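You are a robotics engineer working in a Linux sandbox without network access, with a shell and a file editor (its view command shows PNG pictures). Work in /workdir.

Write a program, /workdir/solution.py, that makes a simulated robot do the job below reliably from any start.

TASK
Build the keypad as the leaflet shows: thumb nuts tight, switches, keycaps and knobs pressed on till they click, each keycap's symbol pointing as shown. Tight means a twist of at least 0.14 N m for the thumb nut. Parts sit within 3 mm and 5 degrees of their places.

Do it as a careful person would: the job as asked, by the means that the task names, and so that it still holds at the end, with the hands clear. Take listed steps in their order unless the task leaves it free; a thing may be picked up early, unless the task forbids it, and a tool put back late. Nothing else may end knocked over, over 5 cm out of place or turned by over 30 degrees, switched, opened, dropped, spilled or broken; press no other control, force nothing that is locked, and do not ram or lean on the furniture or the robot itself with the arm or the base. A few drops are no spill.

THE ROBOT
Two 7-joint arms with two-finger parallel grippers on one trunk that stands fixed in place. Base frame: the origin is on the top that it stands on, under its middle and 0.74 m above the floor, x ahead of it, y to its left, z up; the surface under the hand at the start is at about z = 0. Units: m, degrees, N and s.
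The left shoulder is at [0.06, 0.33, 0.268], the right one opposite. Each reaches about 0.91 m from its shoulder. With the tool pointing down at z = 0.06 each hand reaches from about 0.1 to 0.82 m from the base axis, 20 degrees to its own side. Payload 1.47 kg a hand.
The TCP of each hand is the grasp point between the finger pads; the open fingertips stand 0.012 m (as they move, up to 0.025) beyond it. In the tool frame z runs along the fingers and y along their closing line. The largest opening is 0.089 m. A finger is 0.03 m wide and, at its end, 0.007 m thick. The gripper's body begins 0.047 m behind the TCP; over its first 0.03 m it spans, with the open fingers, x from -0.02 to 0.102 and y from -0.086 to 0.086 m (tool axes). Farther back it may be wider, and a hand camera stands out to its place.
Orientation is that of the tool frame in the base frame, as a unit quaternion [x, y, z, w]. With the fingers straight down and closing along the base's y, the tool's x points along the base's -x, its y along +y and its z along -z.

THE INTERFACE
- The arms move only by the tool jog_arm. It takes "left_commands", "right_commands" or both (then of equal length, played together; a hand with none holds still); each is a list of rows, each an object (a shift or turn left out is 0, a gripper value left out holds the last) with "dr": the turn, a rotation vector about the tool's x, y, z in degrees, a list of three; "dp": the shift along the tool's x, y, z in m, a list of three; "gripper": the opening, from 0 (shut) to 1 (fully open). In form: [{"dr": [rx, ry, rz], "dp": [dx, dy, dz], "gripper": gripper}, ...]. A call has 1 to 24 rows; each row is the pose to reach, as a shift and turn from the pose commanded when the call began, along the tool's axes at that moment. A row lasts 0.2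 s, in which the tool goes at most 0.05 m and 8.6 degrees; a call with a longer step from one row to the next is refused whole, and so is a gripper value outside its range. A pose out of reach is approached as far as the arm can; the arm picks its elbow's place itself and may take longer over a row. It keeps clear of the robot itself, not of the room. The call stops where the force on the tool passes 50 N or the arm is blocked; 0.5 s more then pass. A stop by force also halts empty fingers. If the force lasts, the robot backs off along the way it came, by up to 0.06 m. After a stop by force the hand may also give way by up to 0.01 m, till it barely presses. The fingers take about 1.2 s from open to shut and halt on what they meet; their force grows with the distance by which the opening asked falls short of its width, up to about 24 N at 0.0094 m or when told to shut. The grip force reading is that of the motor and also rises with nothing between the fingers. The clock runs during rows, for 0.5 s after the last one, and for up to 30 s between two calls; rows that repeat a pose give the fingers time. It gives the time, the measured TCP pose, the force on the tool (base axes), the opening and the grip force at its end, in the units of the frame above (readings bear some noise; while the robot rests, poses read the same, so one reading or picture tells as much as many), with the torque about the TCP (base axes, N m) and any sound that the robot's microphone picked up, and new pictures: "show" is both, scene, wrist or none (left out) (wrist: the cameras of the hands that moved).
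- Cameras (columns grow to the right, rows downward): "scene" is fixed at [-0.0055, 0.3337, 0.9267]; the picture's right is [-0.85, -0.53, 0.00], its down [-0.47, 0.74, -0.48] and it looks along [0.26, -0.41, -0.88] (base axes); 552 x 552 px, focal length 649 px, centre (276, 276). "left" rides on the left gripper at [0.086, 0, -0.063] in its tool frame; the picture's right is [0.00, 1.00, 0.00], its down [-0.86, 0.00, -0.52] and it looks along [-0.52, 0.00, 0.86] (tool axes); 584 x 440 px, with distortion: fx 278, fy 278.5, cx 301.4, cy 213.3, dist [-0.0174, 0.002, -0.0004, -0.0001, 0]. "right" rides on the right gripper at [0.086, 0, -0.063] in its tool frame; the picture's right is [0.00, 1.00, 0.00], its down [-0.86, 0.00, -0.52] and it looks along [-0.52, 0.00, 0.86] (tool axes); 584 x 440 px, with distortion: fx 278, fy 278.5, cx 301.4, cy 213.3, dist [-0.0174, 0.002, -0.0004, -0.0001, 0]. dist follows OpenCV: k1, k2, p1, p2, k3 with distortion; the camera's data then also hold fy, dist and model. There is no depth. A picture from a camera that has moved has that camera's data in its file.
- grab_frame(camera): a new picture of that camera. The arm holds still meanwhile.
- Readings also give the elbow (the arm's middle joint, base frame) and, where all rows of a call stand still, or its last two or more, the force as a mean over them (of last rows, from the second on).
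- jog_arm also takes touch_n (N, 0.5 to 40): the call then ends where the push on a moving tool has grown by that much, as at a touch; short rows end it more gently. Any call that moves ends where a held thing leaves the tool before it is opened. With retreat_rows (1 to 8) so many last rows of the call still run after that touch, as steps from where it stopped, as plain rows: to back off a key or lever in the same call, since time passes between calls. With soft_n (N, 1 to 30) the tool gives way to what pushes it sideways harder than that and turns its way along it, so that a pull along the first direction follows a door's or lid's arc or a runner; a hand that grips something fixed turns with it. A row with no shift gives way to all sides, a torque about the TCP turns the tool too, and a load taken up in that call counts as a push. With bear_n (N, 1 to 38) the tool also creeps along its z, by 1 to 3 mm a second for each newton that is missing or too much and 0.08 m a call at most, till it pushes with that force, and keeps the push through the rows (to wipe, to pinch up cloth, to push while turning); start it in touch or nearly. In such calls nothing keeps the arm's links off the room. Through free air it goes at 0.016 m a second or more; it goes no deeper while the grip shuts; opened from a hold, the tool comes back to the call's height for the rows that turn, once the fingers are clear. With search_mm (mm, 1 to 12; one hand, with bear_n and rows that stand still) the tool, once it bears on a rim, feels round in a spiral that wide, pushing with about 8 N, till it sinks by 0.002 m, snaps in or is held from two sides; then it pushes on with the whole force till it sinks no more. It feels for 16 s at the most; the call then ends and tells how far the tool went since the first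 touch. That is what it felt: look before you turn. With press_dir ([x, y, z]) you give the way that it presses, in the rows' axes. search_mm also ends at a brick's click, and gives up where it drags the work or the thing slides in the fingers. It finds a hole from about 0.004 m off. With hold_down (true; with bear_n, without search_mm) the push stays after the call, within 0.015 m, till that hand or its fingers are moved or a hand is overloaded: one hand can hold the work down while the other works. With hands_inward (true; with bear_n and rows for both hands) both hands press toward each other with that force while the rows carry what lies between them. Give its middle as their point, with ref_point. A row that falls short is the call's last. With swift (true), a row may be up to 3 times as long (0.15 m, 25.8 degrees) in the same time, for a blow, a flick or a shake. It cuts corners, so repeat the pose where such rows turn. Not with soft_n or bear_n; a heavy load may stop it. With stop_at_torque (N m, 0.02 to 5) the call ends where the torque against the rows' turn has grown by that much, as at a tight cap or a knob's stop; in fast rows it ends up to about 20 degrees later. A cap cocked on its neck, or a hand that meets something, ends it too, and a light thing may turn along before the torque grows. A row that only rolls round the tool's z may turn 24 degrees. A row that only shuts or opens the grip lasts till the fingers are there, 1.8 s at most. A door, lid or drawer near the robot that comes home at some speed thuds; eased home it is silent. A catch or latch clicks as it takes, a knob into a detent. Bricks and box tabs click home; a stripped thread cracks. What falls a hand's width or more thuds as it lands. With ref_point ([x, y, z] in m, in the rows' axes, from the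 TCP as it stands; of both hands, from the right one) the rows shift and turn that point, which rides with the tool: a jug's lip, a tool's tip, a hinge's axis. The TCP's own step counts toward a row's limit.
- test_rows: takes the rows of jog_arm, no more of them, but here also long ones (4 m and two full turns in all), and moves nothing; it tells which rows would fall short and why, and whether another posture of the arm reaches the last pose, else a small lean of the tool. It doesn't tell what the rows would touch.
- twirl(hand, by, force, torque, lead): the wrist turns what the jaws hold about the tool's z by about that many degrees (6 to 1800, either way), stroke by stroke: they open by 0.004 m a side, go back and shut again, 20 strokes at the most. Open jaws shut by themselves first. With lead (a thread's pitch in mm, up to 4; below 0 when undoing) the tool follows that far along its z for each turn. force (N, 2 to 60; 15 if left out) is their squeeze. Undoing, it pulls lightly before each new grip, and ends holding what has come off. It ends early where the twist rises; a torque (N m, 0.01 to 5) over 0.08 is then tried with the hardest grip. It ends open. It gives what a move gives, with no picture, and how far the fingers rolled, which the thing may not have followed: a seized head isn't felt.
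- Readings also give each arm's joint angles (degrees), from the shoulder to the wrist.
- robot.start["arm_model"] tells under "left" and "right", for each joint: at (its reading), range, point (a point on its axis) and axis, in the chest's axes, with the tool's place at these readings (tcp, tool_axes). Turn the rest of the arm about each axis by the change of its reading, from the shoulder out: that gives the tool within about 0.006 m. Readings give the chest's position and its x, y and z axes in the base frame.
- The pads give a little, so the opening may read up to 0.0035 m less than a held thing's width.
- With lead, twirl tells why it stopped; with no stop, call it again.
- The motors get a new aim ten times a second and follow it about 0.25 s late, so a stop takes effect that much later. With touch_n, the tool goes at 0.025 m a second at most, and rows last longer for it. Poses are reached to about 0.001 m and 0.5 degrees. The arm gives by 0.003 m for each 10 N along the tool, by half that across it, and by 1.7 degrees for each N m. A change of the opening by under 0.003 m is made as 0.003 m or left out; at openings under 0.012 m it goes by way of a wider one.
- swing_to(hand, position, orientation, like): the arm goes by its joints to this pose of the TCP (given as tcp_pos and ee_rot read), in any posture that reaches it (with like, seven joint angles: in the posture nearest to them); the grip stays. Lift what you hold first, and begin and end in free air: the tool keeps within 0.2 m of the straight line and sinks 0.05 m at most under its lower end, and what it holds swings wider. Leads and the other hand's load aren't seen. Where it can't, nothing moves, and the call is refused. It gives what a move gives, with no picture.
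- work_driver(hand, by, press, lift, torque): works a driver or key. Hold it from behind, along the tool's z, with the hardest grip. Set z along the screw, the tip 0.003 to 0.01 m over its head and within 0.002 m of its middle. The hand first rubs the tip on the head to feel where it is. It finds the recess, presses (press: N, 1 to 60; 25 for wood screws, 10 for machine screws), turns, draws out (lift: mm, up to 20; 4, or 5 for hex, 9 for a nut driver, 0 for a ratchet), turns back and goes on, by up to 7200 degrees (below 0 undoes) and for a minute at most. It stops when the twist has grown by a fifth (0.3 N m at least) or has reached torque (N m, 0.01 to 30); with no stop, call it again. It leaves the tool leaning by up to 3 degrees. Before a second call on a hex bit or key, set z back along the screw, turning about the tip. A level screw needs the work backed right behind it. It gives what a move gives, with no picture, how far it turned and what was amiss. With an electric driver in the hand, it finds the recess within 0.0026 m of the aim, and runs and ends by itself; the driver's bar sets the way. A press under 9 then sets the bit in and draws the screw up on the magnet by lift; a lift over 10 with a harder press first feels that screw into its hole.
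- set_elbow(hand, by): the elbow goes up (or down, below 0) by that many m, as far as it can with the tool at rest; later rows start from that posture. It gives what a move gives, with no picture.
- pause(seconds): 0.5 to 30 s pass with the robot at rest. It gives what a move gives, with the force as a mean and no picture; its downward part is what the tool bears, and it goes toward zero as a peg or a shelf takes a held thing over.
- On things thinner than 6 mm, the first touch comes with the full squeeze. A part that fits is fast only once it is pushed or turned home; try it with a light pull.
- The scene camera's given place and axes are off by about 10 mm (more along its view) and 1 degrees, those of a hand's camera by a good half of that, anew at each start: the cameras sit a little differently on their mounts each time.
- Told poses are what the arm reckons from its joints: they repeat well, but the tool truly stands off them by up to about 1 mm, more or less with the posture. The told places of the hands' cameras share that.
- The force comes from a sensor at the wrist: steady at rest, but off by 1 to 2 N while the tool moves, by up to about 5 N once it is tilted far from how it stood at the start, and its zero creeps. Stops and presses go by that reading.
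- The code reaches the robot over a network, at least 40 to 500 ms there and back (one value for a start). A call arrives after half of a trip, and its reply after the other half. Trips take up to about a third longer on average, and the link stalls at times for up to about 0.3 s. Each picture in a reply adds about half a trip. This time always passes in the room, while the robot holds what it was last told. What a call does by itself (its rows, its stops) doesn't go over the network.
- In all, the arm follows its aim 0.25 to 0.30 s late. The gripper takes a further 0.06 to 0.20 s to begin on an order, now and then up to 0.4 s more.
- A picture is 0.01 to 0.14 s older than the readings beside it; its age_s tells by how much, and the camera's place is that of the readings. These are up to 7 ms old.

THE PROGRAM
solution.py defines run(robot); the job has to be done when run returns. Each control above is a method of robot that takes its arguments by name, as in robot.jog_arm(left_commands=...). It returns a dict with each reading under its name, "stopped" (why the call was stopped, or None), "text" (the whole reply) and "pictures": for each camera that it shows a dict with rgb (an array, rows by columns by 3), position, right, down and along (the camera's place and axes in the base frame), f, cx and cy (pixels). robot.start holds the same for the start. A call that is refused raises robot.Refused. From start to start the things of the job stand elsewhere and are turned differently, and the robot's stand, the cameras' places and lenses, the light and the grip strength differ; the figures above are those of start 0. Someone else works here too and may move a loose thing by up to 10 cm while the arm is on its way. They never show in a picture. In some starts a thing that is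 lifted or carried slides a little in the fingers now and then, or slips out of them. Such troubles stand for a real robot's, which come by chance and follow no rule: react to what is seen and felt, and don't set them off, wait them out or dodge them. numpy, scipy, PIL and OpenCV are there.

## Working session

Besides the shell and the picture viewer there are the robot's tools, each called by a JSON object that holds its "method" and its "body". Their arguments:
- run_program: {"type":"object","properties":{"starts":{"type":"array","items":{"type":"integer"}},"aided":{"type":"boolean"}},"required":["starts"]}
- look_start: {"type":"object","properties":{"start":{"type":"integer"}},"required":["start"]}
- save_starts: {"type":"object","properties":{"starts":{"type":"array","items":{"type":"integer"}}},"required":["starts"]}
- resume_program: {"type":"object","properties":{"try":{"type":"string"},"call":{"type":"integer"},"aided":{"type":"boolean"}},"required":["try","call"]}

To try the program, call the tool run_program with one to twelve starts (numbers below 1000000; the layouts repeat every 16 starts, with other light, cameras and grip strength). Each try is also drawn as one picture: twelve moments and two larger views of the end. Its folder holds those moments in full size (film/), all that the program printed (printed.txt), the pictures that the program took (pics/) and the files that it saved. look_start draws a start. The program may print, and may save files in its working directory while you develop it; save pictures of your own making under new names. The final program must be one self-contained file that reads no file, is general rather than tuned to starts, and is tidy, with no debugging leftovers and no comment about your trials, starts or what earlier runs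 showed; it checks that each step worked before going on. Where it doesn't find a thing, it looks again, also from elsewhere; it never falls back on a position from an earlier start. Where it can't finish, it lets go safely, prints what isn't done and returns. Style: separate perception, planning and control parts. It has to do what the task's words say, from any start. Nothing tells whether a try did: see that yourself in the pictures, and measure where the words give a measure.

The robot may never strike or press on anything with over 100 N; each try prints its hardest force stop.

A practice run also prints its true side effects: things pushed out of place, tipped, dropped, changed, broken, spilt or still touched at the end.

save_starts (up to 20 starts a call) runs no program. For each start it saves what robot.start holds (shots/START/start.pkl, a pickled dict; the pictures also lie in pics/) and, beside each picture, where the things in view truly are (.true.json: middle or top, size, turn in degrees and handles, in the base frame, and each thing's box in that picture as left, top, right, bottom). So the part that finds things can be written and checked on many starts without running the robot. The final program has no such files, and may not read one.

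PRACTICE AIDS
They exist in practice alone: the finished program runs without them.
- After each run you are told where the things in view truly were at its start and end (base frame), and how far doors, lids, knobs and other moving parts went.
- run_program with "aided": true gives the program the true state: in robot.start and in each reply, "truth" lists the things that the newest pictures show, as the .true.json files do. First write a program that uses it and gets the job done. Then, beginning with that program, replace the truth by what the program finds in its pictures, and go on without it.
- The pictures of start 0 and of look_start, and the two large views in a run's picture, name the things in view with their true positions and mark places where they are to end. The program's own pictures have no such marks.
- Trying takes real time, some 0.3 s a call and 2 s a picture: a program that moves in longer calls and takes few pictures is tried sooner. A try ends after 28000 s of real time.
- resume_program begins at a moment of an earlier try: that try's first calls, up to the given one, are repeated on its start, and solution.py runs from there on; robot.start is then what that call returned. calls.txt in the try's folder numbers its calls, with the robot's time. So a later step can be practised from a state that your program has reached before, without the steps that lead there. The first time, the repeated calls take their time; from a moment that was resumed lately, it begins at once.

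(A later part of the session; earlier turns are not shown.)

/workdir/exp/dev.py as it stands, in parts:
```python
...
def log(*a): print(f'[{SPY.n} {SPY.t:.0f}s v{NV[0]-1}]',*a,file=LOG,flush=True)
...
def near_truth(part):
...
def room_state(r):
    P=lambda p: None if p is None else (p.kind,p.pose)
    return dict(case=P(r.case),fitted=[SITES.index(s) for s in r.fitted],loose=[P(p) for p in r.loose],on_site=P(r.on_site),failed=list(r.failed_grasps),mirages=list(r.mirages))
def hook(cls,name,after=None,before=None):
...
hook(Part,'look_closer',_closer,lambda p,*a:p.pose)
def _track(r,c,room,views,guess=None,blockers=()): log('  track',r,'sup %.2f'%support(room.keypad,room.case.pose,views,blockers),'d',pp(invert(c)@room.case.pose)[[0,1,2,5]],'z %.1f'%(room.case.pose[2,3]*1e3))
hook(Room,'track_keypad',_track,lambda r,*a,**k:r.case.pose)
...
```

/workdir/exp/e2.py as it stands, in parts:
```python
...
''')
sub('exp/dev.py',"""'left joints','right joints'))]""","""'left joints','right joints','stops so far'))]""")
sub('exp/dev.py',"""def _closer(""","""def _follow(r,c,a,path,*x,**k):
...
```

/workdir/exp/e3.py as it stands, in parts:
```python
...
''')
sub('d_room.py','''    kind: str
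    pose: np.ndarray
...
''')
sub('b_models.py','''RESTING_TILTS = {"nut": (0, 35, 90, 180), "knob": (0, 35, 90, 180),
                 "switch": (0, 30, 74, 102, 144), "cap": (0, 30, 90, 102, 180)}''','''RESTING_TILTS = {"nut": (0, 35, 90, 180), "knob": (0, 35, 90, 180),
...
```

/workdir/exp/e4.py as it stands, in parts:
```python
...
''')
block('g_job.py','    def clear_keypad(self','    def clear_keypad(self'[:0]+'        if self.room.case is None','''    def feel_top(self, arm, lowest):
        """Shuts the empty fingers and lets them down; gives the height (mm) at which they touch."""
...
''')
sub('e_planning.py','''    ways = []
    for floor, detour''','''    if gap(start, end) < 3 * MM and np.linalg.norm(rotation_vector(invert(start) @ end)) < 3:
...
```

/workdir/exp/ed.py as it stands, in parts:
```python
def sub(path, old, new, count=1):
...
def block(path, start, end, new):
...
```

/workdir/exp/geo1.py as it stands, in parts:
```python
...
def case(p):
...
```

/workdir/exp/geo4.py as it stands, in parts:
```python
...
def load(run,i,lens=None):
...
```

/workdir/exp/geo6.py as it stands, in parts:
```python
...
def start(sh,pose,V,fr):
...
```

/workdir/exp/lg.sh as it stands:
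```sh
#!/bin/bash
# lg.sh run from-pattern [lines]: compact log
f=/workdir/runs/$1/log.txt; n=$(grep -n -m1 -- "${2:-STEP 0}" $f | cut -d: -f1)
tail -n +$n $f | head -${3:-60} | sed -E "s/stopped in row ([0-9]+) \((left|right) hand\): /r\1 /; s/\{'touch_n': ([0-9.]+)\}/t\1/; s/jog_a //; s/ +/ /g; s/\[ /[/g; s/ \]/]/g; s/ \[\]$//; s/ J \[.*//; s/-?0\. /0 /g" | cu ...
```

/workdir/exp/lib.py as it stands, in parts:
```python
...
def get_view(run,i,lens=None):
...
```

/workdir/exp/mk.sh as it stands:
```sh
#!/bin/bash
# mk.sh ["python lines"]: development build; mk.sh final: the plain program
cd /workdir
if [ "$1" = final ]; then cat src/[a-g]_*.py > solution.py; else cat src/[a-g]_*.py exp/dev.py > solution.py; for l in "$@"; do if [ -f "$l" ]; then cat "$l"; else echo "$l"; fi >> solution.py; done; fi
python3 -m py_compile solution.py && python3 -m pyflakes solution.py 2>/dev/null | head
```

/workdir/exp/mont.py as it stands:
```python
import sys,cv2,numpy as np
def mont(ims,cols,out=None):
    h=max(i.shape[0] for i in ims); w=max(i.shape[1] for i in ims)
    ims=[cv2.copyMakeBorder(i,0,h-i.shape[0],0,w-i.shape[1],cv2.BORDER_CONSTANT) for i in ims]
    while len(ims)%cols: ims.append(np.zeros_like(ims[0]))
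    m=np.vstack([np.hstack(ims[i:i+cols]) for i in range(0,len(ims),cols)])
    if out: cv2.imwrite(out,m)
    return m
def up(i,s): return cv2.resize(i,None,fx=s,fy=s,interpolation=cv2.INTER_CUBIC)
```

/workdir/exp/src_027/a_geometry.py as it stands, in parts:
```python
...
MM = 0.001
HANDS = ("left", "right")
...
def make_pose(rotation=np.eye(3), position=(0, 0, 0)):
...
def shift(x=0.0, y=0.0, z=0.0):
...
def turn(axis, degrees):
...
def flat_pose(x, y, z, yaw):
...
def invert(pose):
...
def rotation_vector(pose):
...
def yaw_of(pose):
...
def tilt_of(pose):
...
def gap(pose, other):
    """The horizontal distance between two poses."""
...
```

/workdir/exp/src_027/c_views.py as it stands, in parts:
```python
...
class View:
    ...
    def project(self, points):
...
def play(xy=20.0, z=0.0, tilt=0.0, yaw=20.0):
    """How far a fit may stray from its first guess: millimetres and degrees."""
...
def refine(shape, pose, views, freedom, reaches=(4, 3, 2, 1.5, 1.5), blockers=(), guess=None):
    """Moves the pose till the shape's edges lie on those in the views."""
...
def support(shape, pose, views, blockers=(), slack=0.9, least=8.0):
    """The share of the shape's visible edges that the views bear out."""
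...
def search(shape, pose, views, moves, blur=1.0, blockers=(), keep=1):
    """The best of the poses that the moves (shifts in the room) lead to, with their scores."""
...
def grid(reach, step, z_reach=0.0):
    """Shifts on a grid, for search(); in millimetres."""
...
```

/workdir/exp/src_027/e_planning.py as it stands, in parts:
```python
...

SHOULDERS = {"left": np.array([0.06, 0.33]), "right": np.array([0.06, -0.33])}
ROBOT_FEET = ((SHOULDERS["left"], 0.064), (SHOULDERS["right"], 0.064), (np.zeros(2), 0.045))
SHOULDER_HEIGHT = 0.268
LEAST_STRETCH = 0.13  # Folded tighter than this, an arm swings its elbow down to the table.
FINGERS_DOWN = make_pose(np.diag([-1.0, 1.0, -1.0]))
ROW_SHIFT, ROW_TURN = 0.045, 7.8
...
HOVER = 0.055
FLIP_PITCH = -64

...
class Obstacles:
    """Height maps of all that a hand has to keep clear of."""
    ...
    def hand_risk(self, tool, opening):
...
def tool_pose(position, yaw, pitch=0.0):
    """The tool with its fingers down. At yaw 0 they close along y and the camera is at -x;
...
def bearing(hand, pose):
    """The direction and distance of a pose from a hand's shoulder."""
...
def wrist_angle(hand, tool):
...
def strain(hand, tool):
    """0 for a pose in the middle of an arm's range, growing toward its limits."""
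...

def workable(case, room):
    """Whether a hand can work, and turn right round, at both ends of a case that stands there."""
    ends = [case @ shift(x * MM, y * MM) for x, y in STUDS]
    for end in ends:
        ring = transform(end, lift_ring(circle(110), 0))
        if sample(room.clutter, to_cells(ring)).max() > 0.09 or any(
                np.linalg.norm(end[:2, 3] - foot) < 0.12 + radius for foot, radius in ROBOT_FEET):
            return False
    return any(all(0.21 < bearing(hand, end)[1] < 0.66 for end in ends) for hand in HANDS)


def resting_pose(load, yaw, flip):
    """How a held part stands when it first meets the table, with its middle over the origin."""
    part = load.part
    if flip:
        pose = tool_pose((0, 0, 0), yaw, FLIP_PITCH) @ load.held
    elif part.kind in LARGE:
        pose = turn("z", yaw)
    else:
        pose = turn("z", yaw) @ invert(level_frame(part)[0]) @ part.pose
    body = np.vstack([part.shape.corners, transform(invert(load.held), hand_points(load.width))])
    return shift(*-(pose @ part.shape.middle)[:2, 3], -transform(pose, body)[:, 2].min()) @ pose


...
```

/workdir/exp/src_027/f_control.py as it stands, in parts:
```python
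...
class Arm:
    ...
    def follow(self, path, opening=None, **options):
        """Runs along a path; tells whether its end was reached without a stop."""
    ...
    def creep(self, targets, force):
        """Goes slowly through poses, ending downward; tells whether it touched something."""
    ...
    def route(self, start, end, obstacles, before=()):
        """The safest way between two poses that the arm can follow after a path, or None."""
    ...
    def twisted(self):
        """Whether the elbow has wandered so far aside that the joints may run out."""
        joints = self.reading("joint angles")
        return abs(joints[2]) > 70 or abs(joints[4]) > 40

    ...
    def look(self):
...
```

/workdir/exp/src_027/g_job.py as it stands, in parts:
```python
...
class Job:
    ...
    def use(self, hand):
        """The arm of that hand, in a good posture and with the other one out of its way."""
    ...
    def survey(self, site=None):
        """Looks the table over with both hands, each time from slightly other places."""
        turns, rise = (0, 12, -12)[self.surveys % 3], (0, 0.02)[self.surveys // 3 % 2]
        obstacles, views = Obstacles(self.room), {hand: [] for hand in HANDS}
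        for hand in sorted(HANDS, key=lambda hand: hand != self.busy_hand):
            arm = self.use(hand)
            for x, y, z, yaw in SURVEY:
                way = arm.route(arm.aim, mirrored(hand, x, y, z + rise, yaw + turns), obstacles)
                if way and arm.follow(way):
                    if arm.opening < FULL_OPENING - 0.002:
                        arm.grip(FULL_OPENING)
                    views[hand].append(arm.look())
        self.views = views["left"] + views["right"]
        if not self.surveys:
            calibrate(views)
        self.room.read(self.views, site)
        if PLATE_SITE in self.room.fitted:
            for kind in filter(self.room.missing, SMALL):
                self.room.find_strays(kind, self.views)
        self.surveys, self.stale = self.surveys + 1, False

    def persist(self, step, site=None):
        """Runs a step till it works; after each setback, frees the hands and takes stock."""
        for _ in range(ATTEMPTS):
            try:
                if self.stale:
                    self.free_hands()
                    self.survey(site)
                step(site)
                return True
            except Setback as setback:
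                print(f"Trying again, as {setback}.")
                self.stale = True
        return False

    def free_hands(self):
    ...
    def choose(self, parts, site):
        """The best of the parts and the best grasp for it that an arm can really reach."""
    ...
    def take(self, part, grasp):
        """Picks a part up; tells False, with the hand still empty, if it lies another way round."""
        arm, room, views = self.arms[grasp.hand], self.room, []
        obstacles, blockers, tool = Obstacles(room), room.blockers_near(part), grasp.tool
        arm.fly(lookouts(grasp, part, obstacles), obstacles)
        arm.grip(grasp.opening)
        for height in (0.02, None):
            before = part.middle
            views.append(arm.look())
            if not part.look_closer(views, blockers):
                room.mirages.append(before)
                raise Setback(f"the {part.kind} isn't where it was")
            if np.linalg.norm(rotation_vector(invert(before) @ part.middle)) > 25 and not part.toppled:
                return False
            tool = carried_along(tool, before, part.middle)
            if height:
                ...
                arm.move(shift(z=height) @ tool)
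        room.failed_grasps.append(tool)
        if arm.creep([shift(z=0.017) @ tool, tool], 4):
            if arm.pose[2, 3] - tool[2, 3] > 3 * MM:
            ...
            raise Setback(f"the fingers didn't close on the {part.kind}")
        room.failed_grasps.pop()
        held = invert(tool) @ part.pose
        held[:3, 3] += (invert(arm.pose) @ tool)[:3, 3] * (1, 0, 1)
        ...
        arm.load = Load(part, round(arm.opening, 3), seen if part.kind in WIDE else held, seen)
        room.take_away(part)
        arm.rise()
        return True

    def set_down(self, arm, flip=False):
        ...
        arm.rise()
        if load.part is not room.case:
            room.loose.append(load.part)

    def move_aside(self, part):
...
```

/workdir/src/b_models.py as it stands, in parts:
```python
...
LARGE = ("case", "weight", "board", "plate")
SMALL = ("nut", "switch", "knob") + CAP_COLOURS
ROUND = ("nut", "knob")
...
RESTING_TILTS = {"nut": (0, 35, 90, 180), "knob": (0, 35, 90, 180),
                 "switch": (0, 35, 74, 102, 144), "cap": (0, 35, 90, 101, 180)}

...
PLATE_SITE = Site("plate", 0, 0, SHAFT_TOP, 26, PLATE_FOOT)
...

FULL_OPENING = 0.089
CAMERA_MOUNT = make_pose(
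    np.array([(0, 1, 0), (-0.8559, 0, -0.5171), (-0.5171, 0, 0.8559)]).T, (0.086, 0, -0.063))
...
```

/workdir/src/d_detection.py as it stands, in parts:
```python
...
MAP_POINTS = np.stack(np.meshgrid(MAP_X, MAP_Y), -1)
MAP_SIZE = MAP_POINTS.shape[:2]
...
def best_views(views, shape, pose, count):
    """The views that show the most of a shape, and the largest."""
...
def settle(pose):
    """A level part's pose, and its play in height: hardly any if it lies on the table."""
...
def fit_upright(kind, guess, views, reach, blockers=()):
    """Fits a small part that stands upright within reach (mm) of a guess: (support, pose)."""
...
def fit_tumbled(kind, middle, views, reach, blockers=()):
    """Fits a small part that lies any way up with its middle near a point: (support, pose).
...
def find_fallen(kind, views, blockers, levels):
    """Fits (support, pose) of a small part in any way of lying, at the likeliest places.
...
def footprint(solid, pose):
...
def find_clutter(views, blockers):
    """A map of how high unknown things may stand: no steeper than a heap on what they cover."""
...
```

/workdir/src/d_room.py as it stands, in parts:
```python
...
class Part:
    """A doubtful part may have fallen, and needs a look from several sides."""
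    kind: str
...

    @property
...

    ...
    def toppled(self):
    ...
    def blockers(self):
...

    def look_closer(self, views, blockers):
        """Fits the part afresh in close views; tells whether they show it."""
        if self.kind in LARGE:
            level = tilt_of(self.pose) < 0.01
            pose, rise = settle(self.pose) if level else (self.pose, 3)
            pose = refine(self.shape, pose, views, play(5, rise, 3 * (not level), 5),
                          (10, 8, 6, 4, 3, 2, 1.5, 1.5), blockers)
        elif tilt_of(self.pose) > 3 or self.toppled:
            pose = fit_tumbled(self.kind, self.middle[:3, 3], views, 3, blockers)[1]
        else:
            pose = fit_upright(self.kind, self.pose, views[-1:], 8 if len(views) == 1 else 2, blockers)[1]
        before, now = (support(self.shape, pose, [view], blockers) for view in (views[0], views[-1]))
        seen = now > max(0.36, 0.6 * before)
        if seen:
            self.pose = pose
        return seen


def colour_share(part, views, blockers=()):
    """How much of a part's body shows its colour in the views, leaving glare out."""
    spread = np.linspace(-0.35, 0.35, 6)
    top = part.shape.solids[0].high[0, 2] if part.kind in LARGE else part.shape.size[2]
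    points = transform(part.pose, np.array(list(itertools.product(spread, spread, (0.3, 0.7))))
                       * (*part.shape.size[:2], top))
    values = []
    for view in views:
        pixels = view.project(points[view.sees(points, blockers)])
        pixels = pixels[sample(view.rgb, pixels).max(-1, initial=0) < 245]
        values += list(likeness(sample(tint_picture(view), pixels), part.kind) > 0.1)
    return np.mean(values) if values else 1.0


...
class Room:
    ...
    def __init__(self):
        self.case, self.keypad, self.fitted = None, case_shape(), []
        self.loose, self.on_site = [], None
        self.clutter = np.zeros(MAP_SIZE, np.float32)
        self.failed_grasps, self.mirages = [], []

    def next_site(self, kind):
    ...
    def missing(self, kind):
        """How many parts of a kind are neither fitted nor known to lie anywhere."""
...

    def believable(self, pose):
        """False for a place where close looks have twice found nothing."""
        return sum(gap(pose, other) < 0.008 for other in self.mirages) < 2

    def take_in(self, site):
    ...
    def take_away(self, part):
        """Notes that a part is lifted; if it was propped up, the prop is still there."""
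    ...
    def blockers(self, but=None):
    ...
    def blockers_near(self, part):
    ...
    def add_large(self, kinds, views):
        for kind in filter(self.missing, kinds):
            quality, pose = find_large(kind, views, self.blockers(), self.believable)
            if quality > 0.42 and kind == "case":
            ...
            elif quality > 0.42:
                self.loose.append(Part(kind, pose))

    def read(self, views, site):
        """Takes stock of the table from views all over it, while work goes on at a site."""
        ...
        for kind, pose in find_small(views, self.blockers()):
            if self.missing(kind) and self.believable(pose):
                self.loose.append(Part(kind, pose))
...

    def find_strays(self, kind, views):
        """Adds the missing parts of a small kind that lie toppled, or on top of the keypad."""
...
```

```bash
cd /workdir/exp && cat > e70.py <<'EOF'
from ed import *
sub('d_room.py','''    """A doubtful part may have fallen, and needs a look from several sides."""''','''    """A doubtful part has been handled or has turned up in a new place, and may have toppled."""''')
block('d_room.py','    def look_closer(','def colour_share(','''    def look_closer(self, views, blockers):
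        """Fits the part afresh in one close view or two; tells whether the last one shows it."""
        if self.kind in LARGE:
            level = tilt_of(self.pose) < 0.01
            pose, rise = settle(self.pose) if level else (self.pose, 3)
            poses = [refine(self.shape, pose, views, play(5, rise, 3 * (not level), 5),
                            (10, 8, 6, 4, 3, 2, 1.5, 1.5), blockers)] * len(views)
        elif len(views) == 1 and tilt_of(self.pose) < 3 and not self.toppled:
            poses = [fit_upright(self.kind, self.pose, views, 8, blockers)[1]]
        else:
            freedom = play(3, 0.05, 0, 8 * (self.kind not in ROUND or self.toppled))
            poses = [refine(self.shape, search(self.shape, self.pose, [view], grid(2, 0.5), 1.0,
                                               blockers)[0][1], [view], freedom, (2, 1.5, 1.5), blockers)
                     for view in views]
        marks = [support(self.shape, pose, [view], blockers) for pose, view in zip(poses, views)]
        seen = marks[-1] > max(0.36, 0.6 * marks[0])
        if seen:
            self.pose = make_pose(poses[0][:3, :3], np.mean([pose[:3, 3] for pose in poses], 0))
        return seen

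    def look_round(self, views, blockers):
        """Finds how a small part lies, from views on several sides; tells whether they show it."""
        quality, self.pose = fit_tumbled(self.kind, self.middle[:3, 3], views, 8, blockers)
        if tilt_of(self.pose) < 3 and not self.toppled:
            level = flat_pose(*self.pose[:3, 3], yaw_of(self.pose))
            quality, self.pose = fit_upright(self.kind, level, views, 1, blockers)
        self.doubtful = False
        return quality > 0.42 and colour_share(self, views, blockers) > 0.4


''')
sub('d_room.py','''        self.loose, self.on_site = [], None
        if self.fitted:
''','''        known, self.loose, self.on_site = self.loose, [], None
        if self.fitted:
''')
sub('d_room.py','''                self.loose.append(Part(kind, pose))
        self.clutter = np.float32(find_clutter(views, self.blockers()))
''','''                same = [part for part in known if part.kind == kind and not part.doubtful
                        and not part.toppled and gap(part.pose, pose) < 3 * MM]
                self.loose.append(Part(kind, pose, doubtful=bool(known) and not same))
        self.map_clutter(views)

    def map_clutter(self, views):
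        self.clutter = np.float32(find_clutter(views, self.blockers()))
''')
block('d_room.py','    def find_strays(','','''    def suspects(self, kind, views):
        """Where a small part may lie toppled, or on top of the keypad; the likeliest first."""
        parts = self.loose + [Part(site.kind, self.case.pose @ site.seat) for site in self.fitted]
        free = np.ones(MAP_SIZE, bool)
        for part in parts + [self.on_site]:
            if part and part.kind in SMALL:
                free &= np.linalg.norm(MAP_POINTS - part.middle[:2, 3], axis=-1) > 0.011
        for middle, radius in ROBOT_FEET:
            free &= np.linalg.norm(MAP_POINTS - middle, axis=-1) > radius
        keypad = cv2.fillConvexPoly(np.zeros(MAP_SIZE, np.uint8),
                                    footprint(self.case.shape, self.case.pose), 1) > 0
        levels = [(0.008, free & ~keypad & (self.clutter < 0.05)), (0.035, free & keypad),
                  (0.048, keypad)]
        found = []
        for quality, pose in find_fallen(kind, views, self.blockers(), levels):
            part = Part(kind, pose, doubtful=True)
            quality *= colour_share(part, best_views(views, part.shape, pose, 4))
            if quality > 0.2 and self.believable(part.middle):
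                found.append((quality, part))
        return [part for _, part in sorted(found, key=lambda suspect: -suspect[0])]

    def has_room_for(self, part):
        """Whether a small part is missing, and no other one is known to be where it lies."""
        others = [Part(site.kind, self.case.pose @ site.seat) for site in self.fitted]
        return self.missing(part.kind) > 0 and all(
            np.linalg.norm((part.middle - other.middle)[:3, 3]) > 0.011
            for other in others + self.loose + [self.on_site] if other and other.kind in SMALL)
''')
# robot feet belong to the models
sub('e_planning.py','''SHOULDERS = {"left": np.array([0.06, 0.33]), "right": np.array([0.06, -0.33])}
ROBOT_FEET = ((SHOULDERS["left"], 0.064), (SHOULDERS["right"], 0.064), (np.zeros(2), 0.045))
SHOULDER_HEIGHT = 0.268
''','')
sub('b_models.py','FULL_OPENING = 0.089\n','''SHOULDERS = {"left": np.array([0.06, 0.33]), "right": np.array([0.06, -0.33])}
SHOULDER_HEIGHT = 0.268
ROBOT_FEET = ((SHOULDERS["left"], 0.064), (SHOULDERS["right"], 0.064), (np.zeros(2), 0.045))
FULL_OPENING = 0.089
''')
sub('e_planning.py','def workable(case, room):','''def viewpoints(hand, middle, obstacles):
    """Tool poses from which a hand's camera sees a small part from three sides: (cost, poses)."""
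    def options(direction):
        for aside, height in itertools.product((0, 30, -30, 60, -60), (0.06, 0.1, 0.15)):
            eye = flat_pose(*middle[:3, 3], direction) @ shift(-0.03 - height / 2, 0, height)
            tool = eye @ turn("z", aside) @ tool_pose((CAMERA_MOUNT[0, 3], 0, 0), 0)
            yield (strain(hand, tool) + obstacles.hand_risk(shift(z=-0.01) @ tool, FULL_OPENING)
                   + 15 * height + abs(wrist_angle(hand, tool) - 180) / 200), tool

    stops = [min(options(bearing(hand, middle)[0] + side), key=lambda option: option[0])
             for side in (60, 180, 300)]
    return sum(cost for cost, _ in stops), [tool for _, tool in stops]


def workable(case, room):''')
block('g_job.py','        if PLATE_SITE in self.room.fitted:','    def persist(','''        self.surveys += 1
        self.find_strays()
        self.stale = False

    def find_strays(self):
        """Has a closer look at the small parts that may have fallen, and for those missing."""
        room = self.room
        for part in [part for part in room.loose if part.doubtful]:
            room.loose.remove(part)
            self.examine(part)
        if PLATE_SITE in room.fitted:
            for kind in filter(room.missing, SMALL):
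                for part in room.suspects(kind, self.views):
                    if room.has_room_for(part):
                        self.examine(part)
        room.map_clutter(self.views)

    def examine(self, part):
        """Looks at a small part from three sides; if it is really there, it joins the loose ones."""
        room, views, place = self.room, [], part.middle
        obstacles = Obstacles(room)
        plans = {hand: viewpoints(hand, place, obstacles) for hand in HANDS}
        hand = min(HANDS, key=lambda hand: plans[hand][0] + (hand != self.busy_hand))
        arm, stops = self.use(hand), plans[hand][1]
        for stop in stops[::1 if wrist_angle(hand, arm.aim) < 180 else -1]:
            way = arm.route(arm.aim, stop, obstacles)
            if way and arm.follow(way):
                views.append(arm.look())
        if views and part.look_round(views, room.blockers_near(part)) and room.has_room_for(part):
            room.loose.append(part)
        else:
            room.mirages.append(place)

''')
sub('g_job.py','''        obstacles, blockers, tool = Obstacles(room), room.blockers_near(part), grasp.tool
''','''        obstacles, blockers, tool = Obstacles(room), room.blockers_near(part), grasp.tool
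        part.doubtful = True
        room.failed_grasps.append(tool)
''')
sub('g_job.py','''            if np.linalg.norm(rotation_vector(invert(before) @ part.middle)) > 25 and not part.toppled:
                return False
''','''            if np.linalg.norm(rotation_vector(invert(before) @ part.middle)) > 25:
                room.failed_grasps.pop()
                return False
''')
sub('g_job.py','''        room.failed_grasps.append(tool)
        if arm.creep(''','''        if arm.creep(''')
sub('g_job.py','''        room.failed_grasps.pop()
        held = invert''','''        held = invert''')
sub('g_job.py','''        room.take_away(part)
        arm.rise()
''','''        room.take_away(part)
        room.failed_grasps.pop()
        arm.rise()
''')
sub('g_job.py','''        if load.part is not room.case:
            room.loose.append(load.part)
''','''        if flip:
            self.examine(load.part)
        elif load.part is not room.case:
            room.loose.append(load.part)
''')
sub('f_control.py','abs(joints[2]) > 70','abs(joints[2]) > 60')
sub('exp/dev.py',"P=lambda p: None if p is None else (p.kind,p.pose)","P=lambda p: None if p is None else (p.kind,p.pose,p.doubtful)")
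sub('exp/dev.py',"def _track(",'''def _round(r,c,p,views,bl): log('  ROUND',p.kind,r,'views',[v.index for v in views],'sup %.2f'%support(p.shape,p.pose,views,bl),'col %.2f'%colour_share(p,views,bl),'from',c[:3,3]*1e3,'to',p.middle[:3,3]*1e3,'tilt %.0f'%np.degrees(np.arccos(np.clip(p.pose[2,2],-1,1))),near_truth(p))
hook(Part,'look_round',_round,lambda p,*a:p.middle)
def _track(''')
EOF
python3 e70.py && cd .. && cat > exp/x_flip.py <<'EOF'
def flip_all(job):
    def step(_):
        room=job.room
        for n in range(8):
            try:
                todo=[p for p in room.loose if p.toppled or tilt_of(p.pose)>3]
                if not todo: break
                part,grasp=job.choose(todo[:1],room.next_site(todo[0].kind))
                if job.take(part,grasp): job.set_down(job.arms[grasp.hand],grasp.purpose=='flip')
            except Setback: job.free_hands(); job.survey()
    def first(_):
        for p in job.room.loose: p.doubtful=False
        job.room.fitted.append(PLATE_SITE); f=job.room.read
        def read(views,site):
            job.room.fitted.clear(); f(views,site); job.room.fitted.append(PLATE_SITE)
        job.room.read=read
        job.survey()
    job.steps=lambda:[('survey',first,None),('flip',step,None)]
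EXPERIMENT=flip_all
EOF
grep -n "STEP 1" runs/028_start*/log.txt; ls runs/028_start4/*.pkl | grep -v view
```

```text
runs/028_start4/log.txt:67:[303 416s v60] STEP 1 close_views None call 303
runs/028_start7/log.txt:73:[312 458s v60] STEP 1 close_views None call 312
runs/028_start8/log.txt:64:[278 458s v57] STEP 1 close_views None call 278
runs/028_start4/step00.pkl
runs/028_start4/step01.pkl
runs/028_start4/survey1.pkl
runs/028_start4/survey2.pkl
```

```bash
cd /workdir && sed -i 's/p.doubtful=False/p.doubtful=True/' exp/x_flip.py && cat >> exp/x_flip.py <<'EOF'
import sys
_ji2=Job.__init__
def _jinit2(job,robot):
    global RESUME
    RESUME=({416:'028_start4'}.get(int(round(robot.start['t'],-0))) or min(('028_start4','028_start7','028_start8'),key=lambda r:sum(np.linalg.norm(pickle.load(open(f'/workdir/runs/{r}/step01.pkl','rb'))['arms'][h][0][:3,3]-robot.start[h+'_tcp_pos']) for h in HANDS)+abs(float(re.search(r'(\d+)s v\d+\] STEP 1',open(f'/workdir/runs/{r}/log.txt').read()).group(1))-robot.start['t'])*1e-4),1)
    _ji2(job,robot); log('RESUMED',RESUME,robot.start['t'])
Job.__init__=_jinit2
EOF
exp/mk.sh exp/x_flip.py; ls runs | tail -5
```

```text
027_start2
028_start4
028_start7
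028_start8
029_start7
```

{"method": "resume_program", "body": {"try": "028_start4", "call": 303, "aided": true}}

```text
start 4: the program ran to its end; ended at 1651 s after 686 calls; force stops 0; side effects: none; picture: runs/030_start4/film.png
truly, at the start (base frame, m): keypad case middle [0.276, 0.072, 0.017], turned -99.0 degrees; brass weight middle [0.292, 0.356, 0.005], turned 164.0 degrees; circuit board middle [0.331, 0.259, 0.017], turned -14.0 degrees; switch plate middle [0.443, -0.039, 0.016], turned -94.0 degrees; thumb nut middle [0.234, -0.143, 0.007], turned 38.0 degrees; thumb nut middle [0.089, -0.126, 0.007], turned 27.0 degrees; key switch middle [0.135, 0.228, 0.008], turned -10.0 degrees; key switch middle [0.366, 0.046, 0.008], turned 75.0 degrees; key switch middle [0.124, 0.181, 0.008], turned -103.0 degrees; key switch middle [0.079, 0.148, 0.008], turned -80.0 degrees; key switch middle [0.12, 0.116, 0.008], turned 92.0 degrees; key switch middle [0.376, 0.146, 0.008], turned 106.0 degrees; red keycap middle [0.229, -0.059, 0.006], turned 44.0 degrees; green keycap middle [0.153, -0.135, 0.006], turned 175.0 degrees; yellow keycap middle [0.286, -0.082, 0.006], turned -21.0 degrees; white keycap middle [0.179, -0.214, 0.006], turned -68.0 degrees
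truly, at the end (base frame, m): keypad case middle [0.276, 0.072, 0.017], turned -99.0 degrees; brass weight middle [0.349, -0.07, 0.005], turned 105.0 degrees; circuit board middle [0.48, -0.273, 0.01], turned -60.0 degrees; switch plate middle [0.444, -0.039, 0.016], turned -93.0 degrees; thumb nut middle [0.227, -0.144, 0.007], turned 0.0 degrees; thumb nut middle [0.169, 0.059, 0.007], turned -11.0 degrees; key switch middle [0.135, 0.228, 0.008], turned -10.0 degrees; key switch middle [0.35, 0.043, 0.008], turned 150.0 degrees; key switch middle [0.124, 0.181, 0.008], turned -103.0 degrees; key switch middle [0.079, 0.148, 0.008], turned -80.0 degrees; key switch middle [0.197, 0.132, 0.008], turned 14.0 degrees; key switch middle [0.405, 0.18, 0.009], turned -16.0 degrees; red keycap middle [0.229, -0.059, 0.006], turned 44.0 degrees; green keycap middle [0.153, -0.135, 0.006], turned 175.0 degrees; yellow keycap middle [0.286, -0.082, 0.006], turned -21.0 degrees; white keycap middle [0.289, -0.19, 0.006], turned 134.0 degrees
The keypad is built.
```

```bash
cd /workdir; exp/lg.sh 030_start4 RESUMED 200 210 | grep -v "short\|swing\|t4 z\|track True" | cut -c1-200
```

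```text
[303 0s v-1] RESUMED ('028_start4', 1) 416.3
[303 0s v-1] STEP 1 first None call 303
[367 506s v18] ROUND nut True views [16, 17, 18] sup 0.61 col 0.93 from [226.66 -144.01 6.5] to [226.8 -144.22 6.52] tilt 0 true d[0.2 0.22 0.48] yaw 0.0 tilt 0
[376 517s v21] ROUND nut True views [19, 20, 21] sup 0.70 col 0.93 from [169.59 59.82 6.48] to [169.31 59.15 6.63] tilt 0 true d[-0.31 -0.15 0.37] yaw -11.0 tilt 0
[388 532s v24] ROUND yellow True views [22, 23, 24] sup 0.58 col 0.84 from [286.04 -82. 5.22] to [286.23 -82.38 5.34] tilt 0 true d[-0.23 0.38 0.66] yaw -21.0 tilt 0
[398 548s v27] ROUND purple True views [25, 26, 27] sup 0.67 col 0.88 from [207.29 209.86 5.25] to [206.72 209.23 5.38] tilt 0 
[407 561s v30] ROUND knob True views [28, 29, 30] sup 0.62 col 0.99 from [224.15 -29.77 7.52] to [224.27 -30.14 7.65] tilt 0 
[416 577s v33] ROUND switch True views [31, 32, 33] sup 0.58 col 0.69 from [136.19 228.25 7.52] to [135.63 227.56 7.5] tilt 0 true d[-0.63 0.44 0.5] yaw -10.0 tilt 0
[426 595s v36] ROUND switch True views [34, 35, 36] sup 0.58 col 0.72 from [79.31 147.93 7.5] to [78.52 147.94 7.47] tilt 0 true d[0.48 0.06 0.53] yaw -80.0 tilt 0
[436 611s v39] ROUND switch True views [37, 38, 39] sup 0.75 col 0.72 from [124.93 181.76 7.51] to [124.25 181.08 7.58] tilt 0 true d[-0.25 -0.08 0.42] yaw -103.0 tilt 0
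[445 625s v42] ROUND green True views [40, 41, 42] sup 0.58 col 0.78 from [152.87 -134.39 5.22] to [153.06 -134.85 5.43] tilt 0 true d[-0.06 -0.15 0.57] yaw 175.0 tilt 0
[457 640s v45] ROUND red True views [43, 44, 45] sup 0.71 col 0.81 from [229.69 -58.52 5.22] to [229.39 -58.57 5.2] tilt 0 true d[-0.39 -0.43 0.8] yaw 44.0 tilt 0
[466 679s v48] ROUND switch True views [46, 47, 48] sup 0.64 col 0.87 from [208.49 61.88 7.24] to [208.05 61.65 7.22] tilt 102 true d[-0.05 0.35 -0.22] yaw 153.0 tilt 102
[475 692s v51] ROUND switch True views [49, 50, 51] sup 0.66 col 0.95 from [340.56 28.67 7.28] to [341.05 28.55 7.44] tilt 102 true d[-0.05 0.45 -0.44] yaw 75.0 tilt 102
[484 703s v54] ROUND switch False views [52, 53, 54] sup 0.40 col 0.89 from [405.52 178.66 10.4] to [405.37 179.2 8.06] tilt 67 true d[-0.37 0.8 0.94] yaw -16.0 tilt 56
[493 726s v57] ROUND knob True views [55, 56, 57] sup 0.71 col 1.00 from [402.88 -50.42 9.85] to [403.55 -50.75 9.97] tilt 90 
[505 767s v60] ROUND white True views [58, 59, 60] sup 0.67 col 0.86 from [266.25 -231.15 5.44] to [266.4 -231.41 5.56] tilt 180 true d[-0.4 0.41 0.44] yaw -109.0 tilt 180
[514 784s v63] ROUND blue True views [61, 62, 63] sup 0.60 col 0.99 from [367.28 -154.32 8.46] to [367.45 -154.65 8.45] tilt 101 
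[514 784s v63] SURVEY 3 cpu 123 views 16 case [275.75 71.75 0.6 -98.79] missing {'plate': -1, 'switch': 1} odd [('board', array([332.45, 258.65, 7.94, 0.32, -4.26, -14.26])), ('plate', array([443.39, 
[514 784s v63] STEP 2 step None call 514
[515 784s v63] CHOOSE board [332.45 258.65 7.94 -14.26] right fit cost 1.1 head -14 wrist 284 tilt 4 open 52 spin 0 span 0.571
[519 792s v64] closer board True sup 0.91 d [0.21 0.09 -0.67 -0.6 0.12 -0.03] z 7.3 col 1.00 true d[-1.09 0.27 0.64] yaw -14.0 tilt 4
[522 795s v65] closer board True sup 0.86 d [-0.12 -0.2 -0.41 -0.34 -0.17 0.08] z 6.9 col 0.93 true d[-0.95 0.37 1.05] yaw -14.0 tilt 4
[525 800s v66] inhand board rest sup 0.91 d(tool) [-0.06 -0.02 -0.74] [-0.75 0.36 0.04] true d[-1.03 0.33 0.33] yaw -14.0 tilt 4
[530 811s v66] r t2 z 32.1 F [-0.2, -0.3, 0.5] w 38.1 part [310.49 254.77 -0.58 -0.03 0 38.81] ['r9 touch']
[532 814s v66] SET DOWN board [480.09 -274.03 0 0 0 -59.98] 
[539 824s v66] CHOOSE weight [292.47 355.63 0.75 163.04] left fit cost 0.5 head 163 wrist 156 tilt 3 open 40 spin 180 span 0.161
[543 831s v67] closer weight True sup 0.90 d [0.47 -0.7 -0.07 -3.07 -0.91 0.2] z 0.6 col 1.00 true d[-0.23 -0.43 0.47] yaw 164.0 tilt 0
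[546 833s v68] closer weight True sup 0.90 d [0.35 0.11 -0.36 0.21 -0.21 0.01] z 0.3 col 1.00 true d[0.12 -0.44 0.83] yaw 164.0 tilt 0
[549 838s v69] inhand weight rest sup 0.89 d(tool) [0.11 0.15 0.01] [0.01 0.03 -0.61] true d[0.09 -0.29 0.83] yaw 163.0 tilt 0
[554 848s v69] l t2 z 29.6 F [0.4, 0.5, 0.2] w 26.0 part [128.95 93.86 -0.13 -0.07 0.01 -155.99] ['r8 touch']
[556 850s v69] SET DOWN weight [348.81 -70.03 0 0 0 105.22] 
[557 850s v69] CHOOSE switch [201.58 65.13 8.76 61.79] left flip cost 1.5 head 152 wrist 212 tilt 0 open 24 spin 0 span 0.237
[561 855s v70] closer switch True sup 0.59 d [-0.12 0.05 0.26 -0.01 1.32 -0.28] z 8.8 col 1.00 true d[-0.3 0.43 -0.22] yaw 153.0 tilt 102
[564 858s v71] closer switch True sup 0.58 d [0.03 -0.01 -0.05 0 0.58 -0.12] z 8.8 col 0.88 true d[-0.31 0.31 -0.22] yaw 153.0 tilt 102
[567 863s v72] inhand switch rest sup 0.57 d(tool) [-1.01 -0.39 -0.] [0 0 0.74] true d[0.58 -0.16 0.78] yaw 155.0 tilt 102
[572 874s v72] l t2 z 24.5 F [0.0, -0.3, 2.0] w 15.5 part [-48.31 -84.4 3.02 -34.74 -15. -156.85] ['r8 touch']
[586 894s v75] ROUND switch True views [73, 74, 75] sup 0.69 col 0.76 from [204.17 133.54 7.5] to [197.15 132.27 7.57] tilt 0 true d[-0.15 -0.27 0.43] yaw 14.0 tilt 0
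[586 894s v75] SET DOWN switch [197.15 132.27 0.07 0 0 13.95] flip
[587 894s v75] CHOOSE switch [348.13 26.62 8.98 -105.31] left flip cost 0.0 head -15 wrist 33 tilt 10 open 30 spin 0 span 0.292
[591 902s v76] closer switch True sup 0.55 d [-0.09 0.02 0.09 0 0.48 -0.1] z 9.0 col 0.92 true d[0.04 0.4 -0.44] yaw 75.0 tilt 102
[594 905s v77] closer switch True sup 0.57 d [0.22 -0.03 -0.14 0 0.05 -0.01] z 9.0 col 0.85 true d[-0.04 0.66 -0.44] yaw 75.0 tilt 102
[597 910s v78] inhand switch rest sup 0.60 d(tool) [-0.57 -0.57 0.1] [0.18 0 1.04] true d[-0.6 0.76 0.57] yaw 75.0 tilt 102
[602 920s v78] l t2 z 26.9 F [0.6, 0.3, 0.9] w 15.5 part [20.03 77.82 1.99 10.12 25.8 69.24] ['r8 touch']
[616 936s v81] ROUND switch True views [79, 80, 81] sup 0.60 col 0.83 from [347.84 37.05 7.5] to [350.39 42.42 7.65] tilt 0 true d[-0.39 0.58 0.35] yaw 150.0 tilt 0
[616 936s v81] SET DOWN switch [350.39 42.42 0.15 0 0 60.29] flip
[617 936s v81] CHOOSE knob [410.34 -53.92 9.94 -115.] left flip cost 11.9 head -25 wrist 23 tilt 10 open 34 spin 0 span 0.388
[622 950s v82] closer knob True sup 0.65 d [-0.41 0 -0.12 0 0.85 0.] z 9.9 col 1.00 
[625 954s v83] closer knob True sup 0.63 d [0.13 0 0.22 0 0.03 0.] z 9.9 col 1.00 
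[626 956s v83] SETBACK something is in the way of the fingers at the knob
[692 1066s v102] ROUND switch False views [100, 101, 102] sup 0.44 col 0.89 from [405.33 179.5 9.48] to [405.14 179.66 8.62] tilt 65 true d[-0.14 0.34 0.38] yaw -16.0 tilt 56
[704 1081s v105] ROUND switch False views [103, 104, 105] sup 0.39 col 0.98 from [403.11 -47.8 8.7] to [402.84 -51.7 8.39] tilt 74 true d[-52.84 94.7 -0.39] yaw 150.0 tilt 0
[713 1119s v108] ROUND knob True views [106, 107, 108] sup 0.60 col 0.98 from [402.71 -50.59 9.84] to [403.52 -50.61 9.87] tilt 90 
[725 1166s v111] ROUND white True views [109, 110, 111] sup 0.67 col 0.87 from [266.19 -231.33 5.43] to [266.48 -231.79 5.7] tilt 180 true d[-0.48 0.79 0.3] yaw -109.0 tilt 180
[737 1188s v114] ROUND blue True views [112, 113, 114] sup 0.54 col 0.99 from [367.12 -154.26 8.51] to [367.29 -154.56 8.58] tilt 101 
[737 1188s v114] SURVEY 4 cpu 230 views 16 case [276.36 71.64 1.4 -98.79] missing {'plate': -1, 'switch': 1} odd [('plate', array([443.63, -39.58, 14.61, 0 , 0 , -93.69])), ('knob', array([410.27, -53
[738 1188s v114] CHOOSE knob [410.27 -53.88 9.84 -115.84] right flip cost 12.6 head -26 wrist 294 tilt 0 open 34 spin 0 span 0.364
[742 1197s v115] closer knob True sup 0.52 d [-0.15 0 -0.22 0 1.39 0.01] z 9.8 col 1.00 
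[745 1199s v116] closer knob True sup 0.49 d [0.04 0 -0.31 0 0 0.] z 9.8 col 1.00 
[746 1202s v116] SETBACK something is in the way of the fingers at the knob
[808 1304s v135] ROUND switch False views [133, 134, 135] sup 0.37 col 0.97 from [403.04 -47.87 7.27] to [404.91 -46. 7.25] tilt 102 true d[-54.91 89. 0.75] yaw 150.0 tilt 0
[820 1321s v138] ROUND switch False views [136, 137, 138] sup 0.28 col 0.13 from [428.6 111.01 7.23] to [426.57 119.25 8.17] tilt 75 true d[-21.57 60.75 0.83] yaw -16.0 tilt 56
[829 1359s v141] ROUND knob False views [139, 140, 141] sup 0.22 col 0.91 from [432.03 108.76 9.92] to [436.33 108.7 10.08] tilt 89 
[841 1398s v144] ROUND white True views [142, 143, 144] sup 0.66 col 0.86 from [265.85 -231.65 5.44] to [266.29 -231.36 5.41] tilt 180 true d[-0.29 0.36 0.59] yaw -109.0 tilt 180
[850 1415s v147] ROUND blue True views [145, 146, 147] sup 0.52 col 1.00 from [367. -154.26 8.53] to [367.36 -154.5 8.47] tilt 101 
[850 1415s v147] SURVEY 5 cpu 202 views 16 case [275.65 71.46 0.47 -98.77] missing {'plate': -1, 'switch': 1, 'knob': 1} odd [('plate', array([444. , -39.41, 14.08, 0 , 0 , -93.6])), ('white', array([
[851 1415s v147] CHOOSE white [266.25 -231.36 10.61 71.03] right flip cost 0.0 head -109 wrist 223 tilt 10 open 32 spin 0 span 0.195
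[855 1422s v148] closer white True sup 0.59 d [-0.38 0.18 -0.01 0 0 0.14] z 10.6 col 0.92 true d[-0.34 0.77 0.59] yaw -109.0 tilt 180 sym [0.83 0.78]
[858 1427s v149] closer white True sup 0.61 d [-0.1 -0.13 -0.01 0 0 -0.06] z 10.6 col 0.88 true d[-0.18 0.83 0.58] yaw -109.0 tilt 180 sym [0.19 0.11]
[861 1431s v150] inhand white rest sup 0.53 d(tool) [-0.6 0.02 0.11] [-0.23 0 -1.31] true d[0.69 1.56 0.56] yaw -108.0 tilt 180
[866 1440s v150] r t2 z 32.4 F [-0.4, 0.5, 0.8] w 0.0 part [248.86 42.42 14.88 -84.41 -115.33 -125.79] ['r7 the held thing left the tool']
[866 1440s v150] SETBACK the white slipped out of the fingers
[931 1530s v169] ROUND white True views [167, 168, 169] sup 0.64 col 0.75 from [289.31 -190.49 5.21] to [288.92 -190.32 5.14] tilt 0 true d[0.08 0.32 0.86] yaw 134.0 tilt 0
[943 1578s v172] ROUND knob False views [170, 171, 172] sup 0.22 col 0.76 from [439.56 245.59 11.83] to [447.5 245.88 11.92] tilt 35 
[952 1596s v175] ROUND blue True views [173, 174, 175] sup 0.53 col 1.00 from [367.31 -154.25 8.52] to [367.84 -154.3 8.37] tilt 102 
[952 1596s v175] SURVEY 6 cpu 74 views 16 case [275.86 71.37 0.25 -98.8] missing {'plate': -1, 'switch': 1, 'knob': 1} odd [('plate', array([444.02, -39.87, 15. , 0 , 0 , -93.59])), ('blue', array([36
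[956 1605s v175] CHOOSE blue [365.34 -149.87 9.44 29.29] right flip cost 0.4 head 119 wrist 92 tilt 10 open 32 spin 0 span 0.282
[960 1612s v176] closer blue True sup 0.66 d [-0.47 -0.05 -0.27 0.01 0.67 -0.14] z 9.4 col 1.00 sym [0.59 0.58]
[963 1614s v177] closer blue True sup 0.61 d [-0.04 -0.04 -0.19 0 0.23 -0.05] z 9.4 col 0.75 sym [0.91 0.77]
[966 1619s v178] inhand blue rest sup 0.46 d(tool) [-1.16 0.6 0.2] [-0.2 0 -1.12] 
[971 1627s v178] r t2 z 24.1 F [-0.1, -0.2, 0.5] w 18.0 part [218.39 129.65 2.55 -17.5 22.01 129.22] ['r8 touch']
[985 1644s v181] ROUND blue True views [179, 180, 181] sup 0.63 col 0.78 from [371.8 -166.42 5.2] to [369.96 -162.16 5.28] tilt 0 
[985 1644s v181] SET DOWN blue [369.96 -162.16 0.08 0 0 -60.05] flip
[989 1651s v181] END real 1385 cpu 649
```

```bash
cd /workdir/exp && cat > t71.py <<'EOF'
from lib import *
ims=[]
for i,c in ((52,(405.4,179.2,9)),(53,(405.4,179.2,9)),(54,(405.4,179.2,9)),(55,(403.5,-50.7,10)),(56,(403.5,-50.7,10)),(57,(403.5,-50.7,10))):
    v=get_view('030_start4',i); u=v.project(np.array([c])*MM)[0]
    im=cv2.getRectSubPix((255*(v.rgb[:,:,::-1]/255.)**0.7).astype(np.uint8),(110,110),tuple(map(float,u))); ims.append(cv2.resize(im,None,fx=3,fy=3,interpolation=cv2.INTER_CUBIC))
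mont(ims,3,'/workdir/v/a.png')
EOF
python3 t71.py
```

```text
(no output)
```

View /workdir/v/a.png

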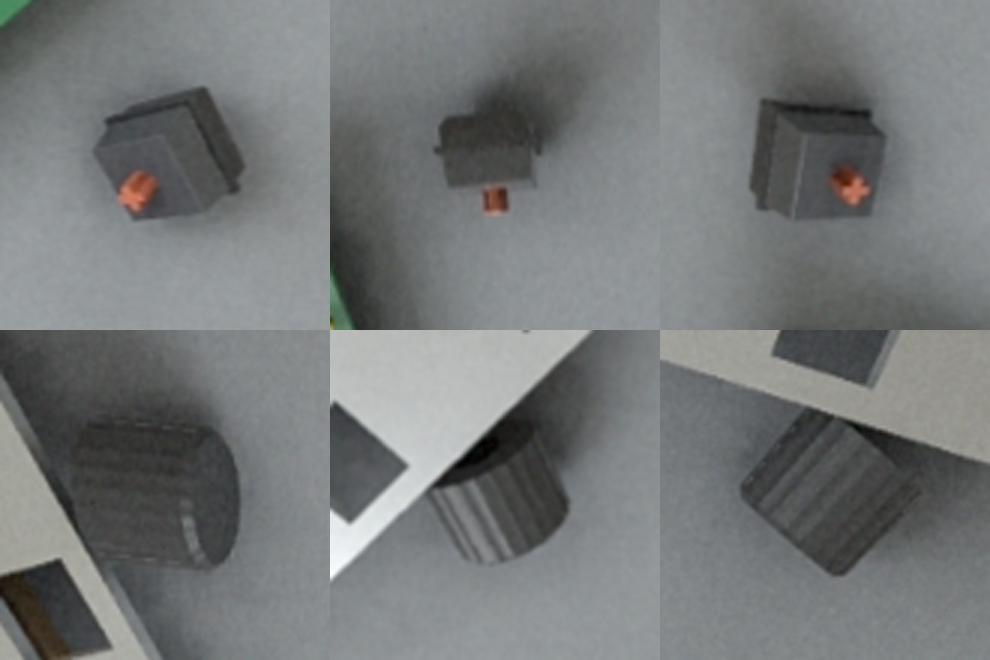

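```bash
cd /workdir/exp && cat > e71.py <<'EOF'
from ed import *
sub('b_models.py','"switch": (0, 35, 74, 102, 144)','"switch": (0, 35, 56, 74, 102, 144)')
sub('e_planning.py','''        pose = tool_pose((0, 0, 0), yaw, FLIP_PITCH) @ load.held
''','''        pose = max((tool_pose((0, 0, 0), yaw, pitch) @ load.held for pitch in FLIP_PITCHES),
                   key=lambda pose: pose[2, 2])
''')
sub('e_planning.py','FLIP_PITCH = -64','FLIP_PITCHES = range(-64, 0, 8)')
sub('d_room.py','''    def believable(self, pose):
        """False for a place where close looks have twice found nothing."""
        return sum(gap(pose, other) < 0.008 for other in self.mirages) < 2
''','''    def believable(self, kind, pose):
        """False for a place where close looks have twice found no such part."""
        return sum(kind == sought and gap(pose, place) < 0.008 for sought, place in self.mirages) < 2
''')
sub('d_room.py','self.blockers(), self.believable)','self.blockers(),\n                                       functools.partial(self.believable, kind))')
sub('d_room.py','self.believable(pose)','self.believable(kind, pose)')
sub('d_room.py','self.believable(part.middle)','self.believable(kind, part.middle)')
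sub('g_job.py','room.mirages.append(place)','room.mirages.append((part.kind, place))')
sub('g_job.py','room.mirages.append(before)','room.mirages.append((part.kind, before))')
EOF
python3 e71.py && cd .. && exp/mk.sh
```

```text
(no output)
```

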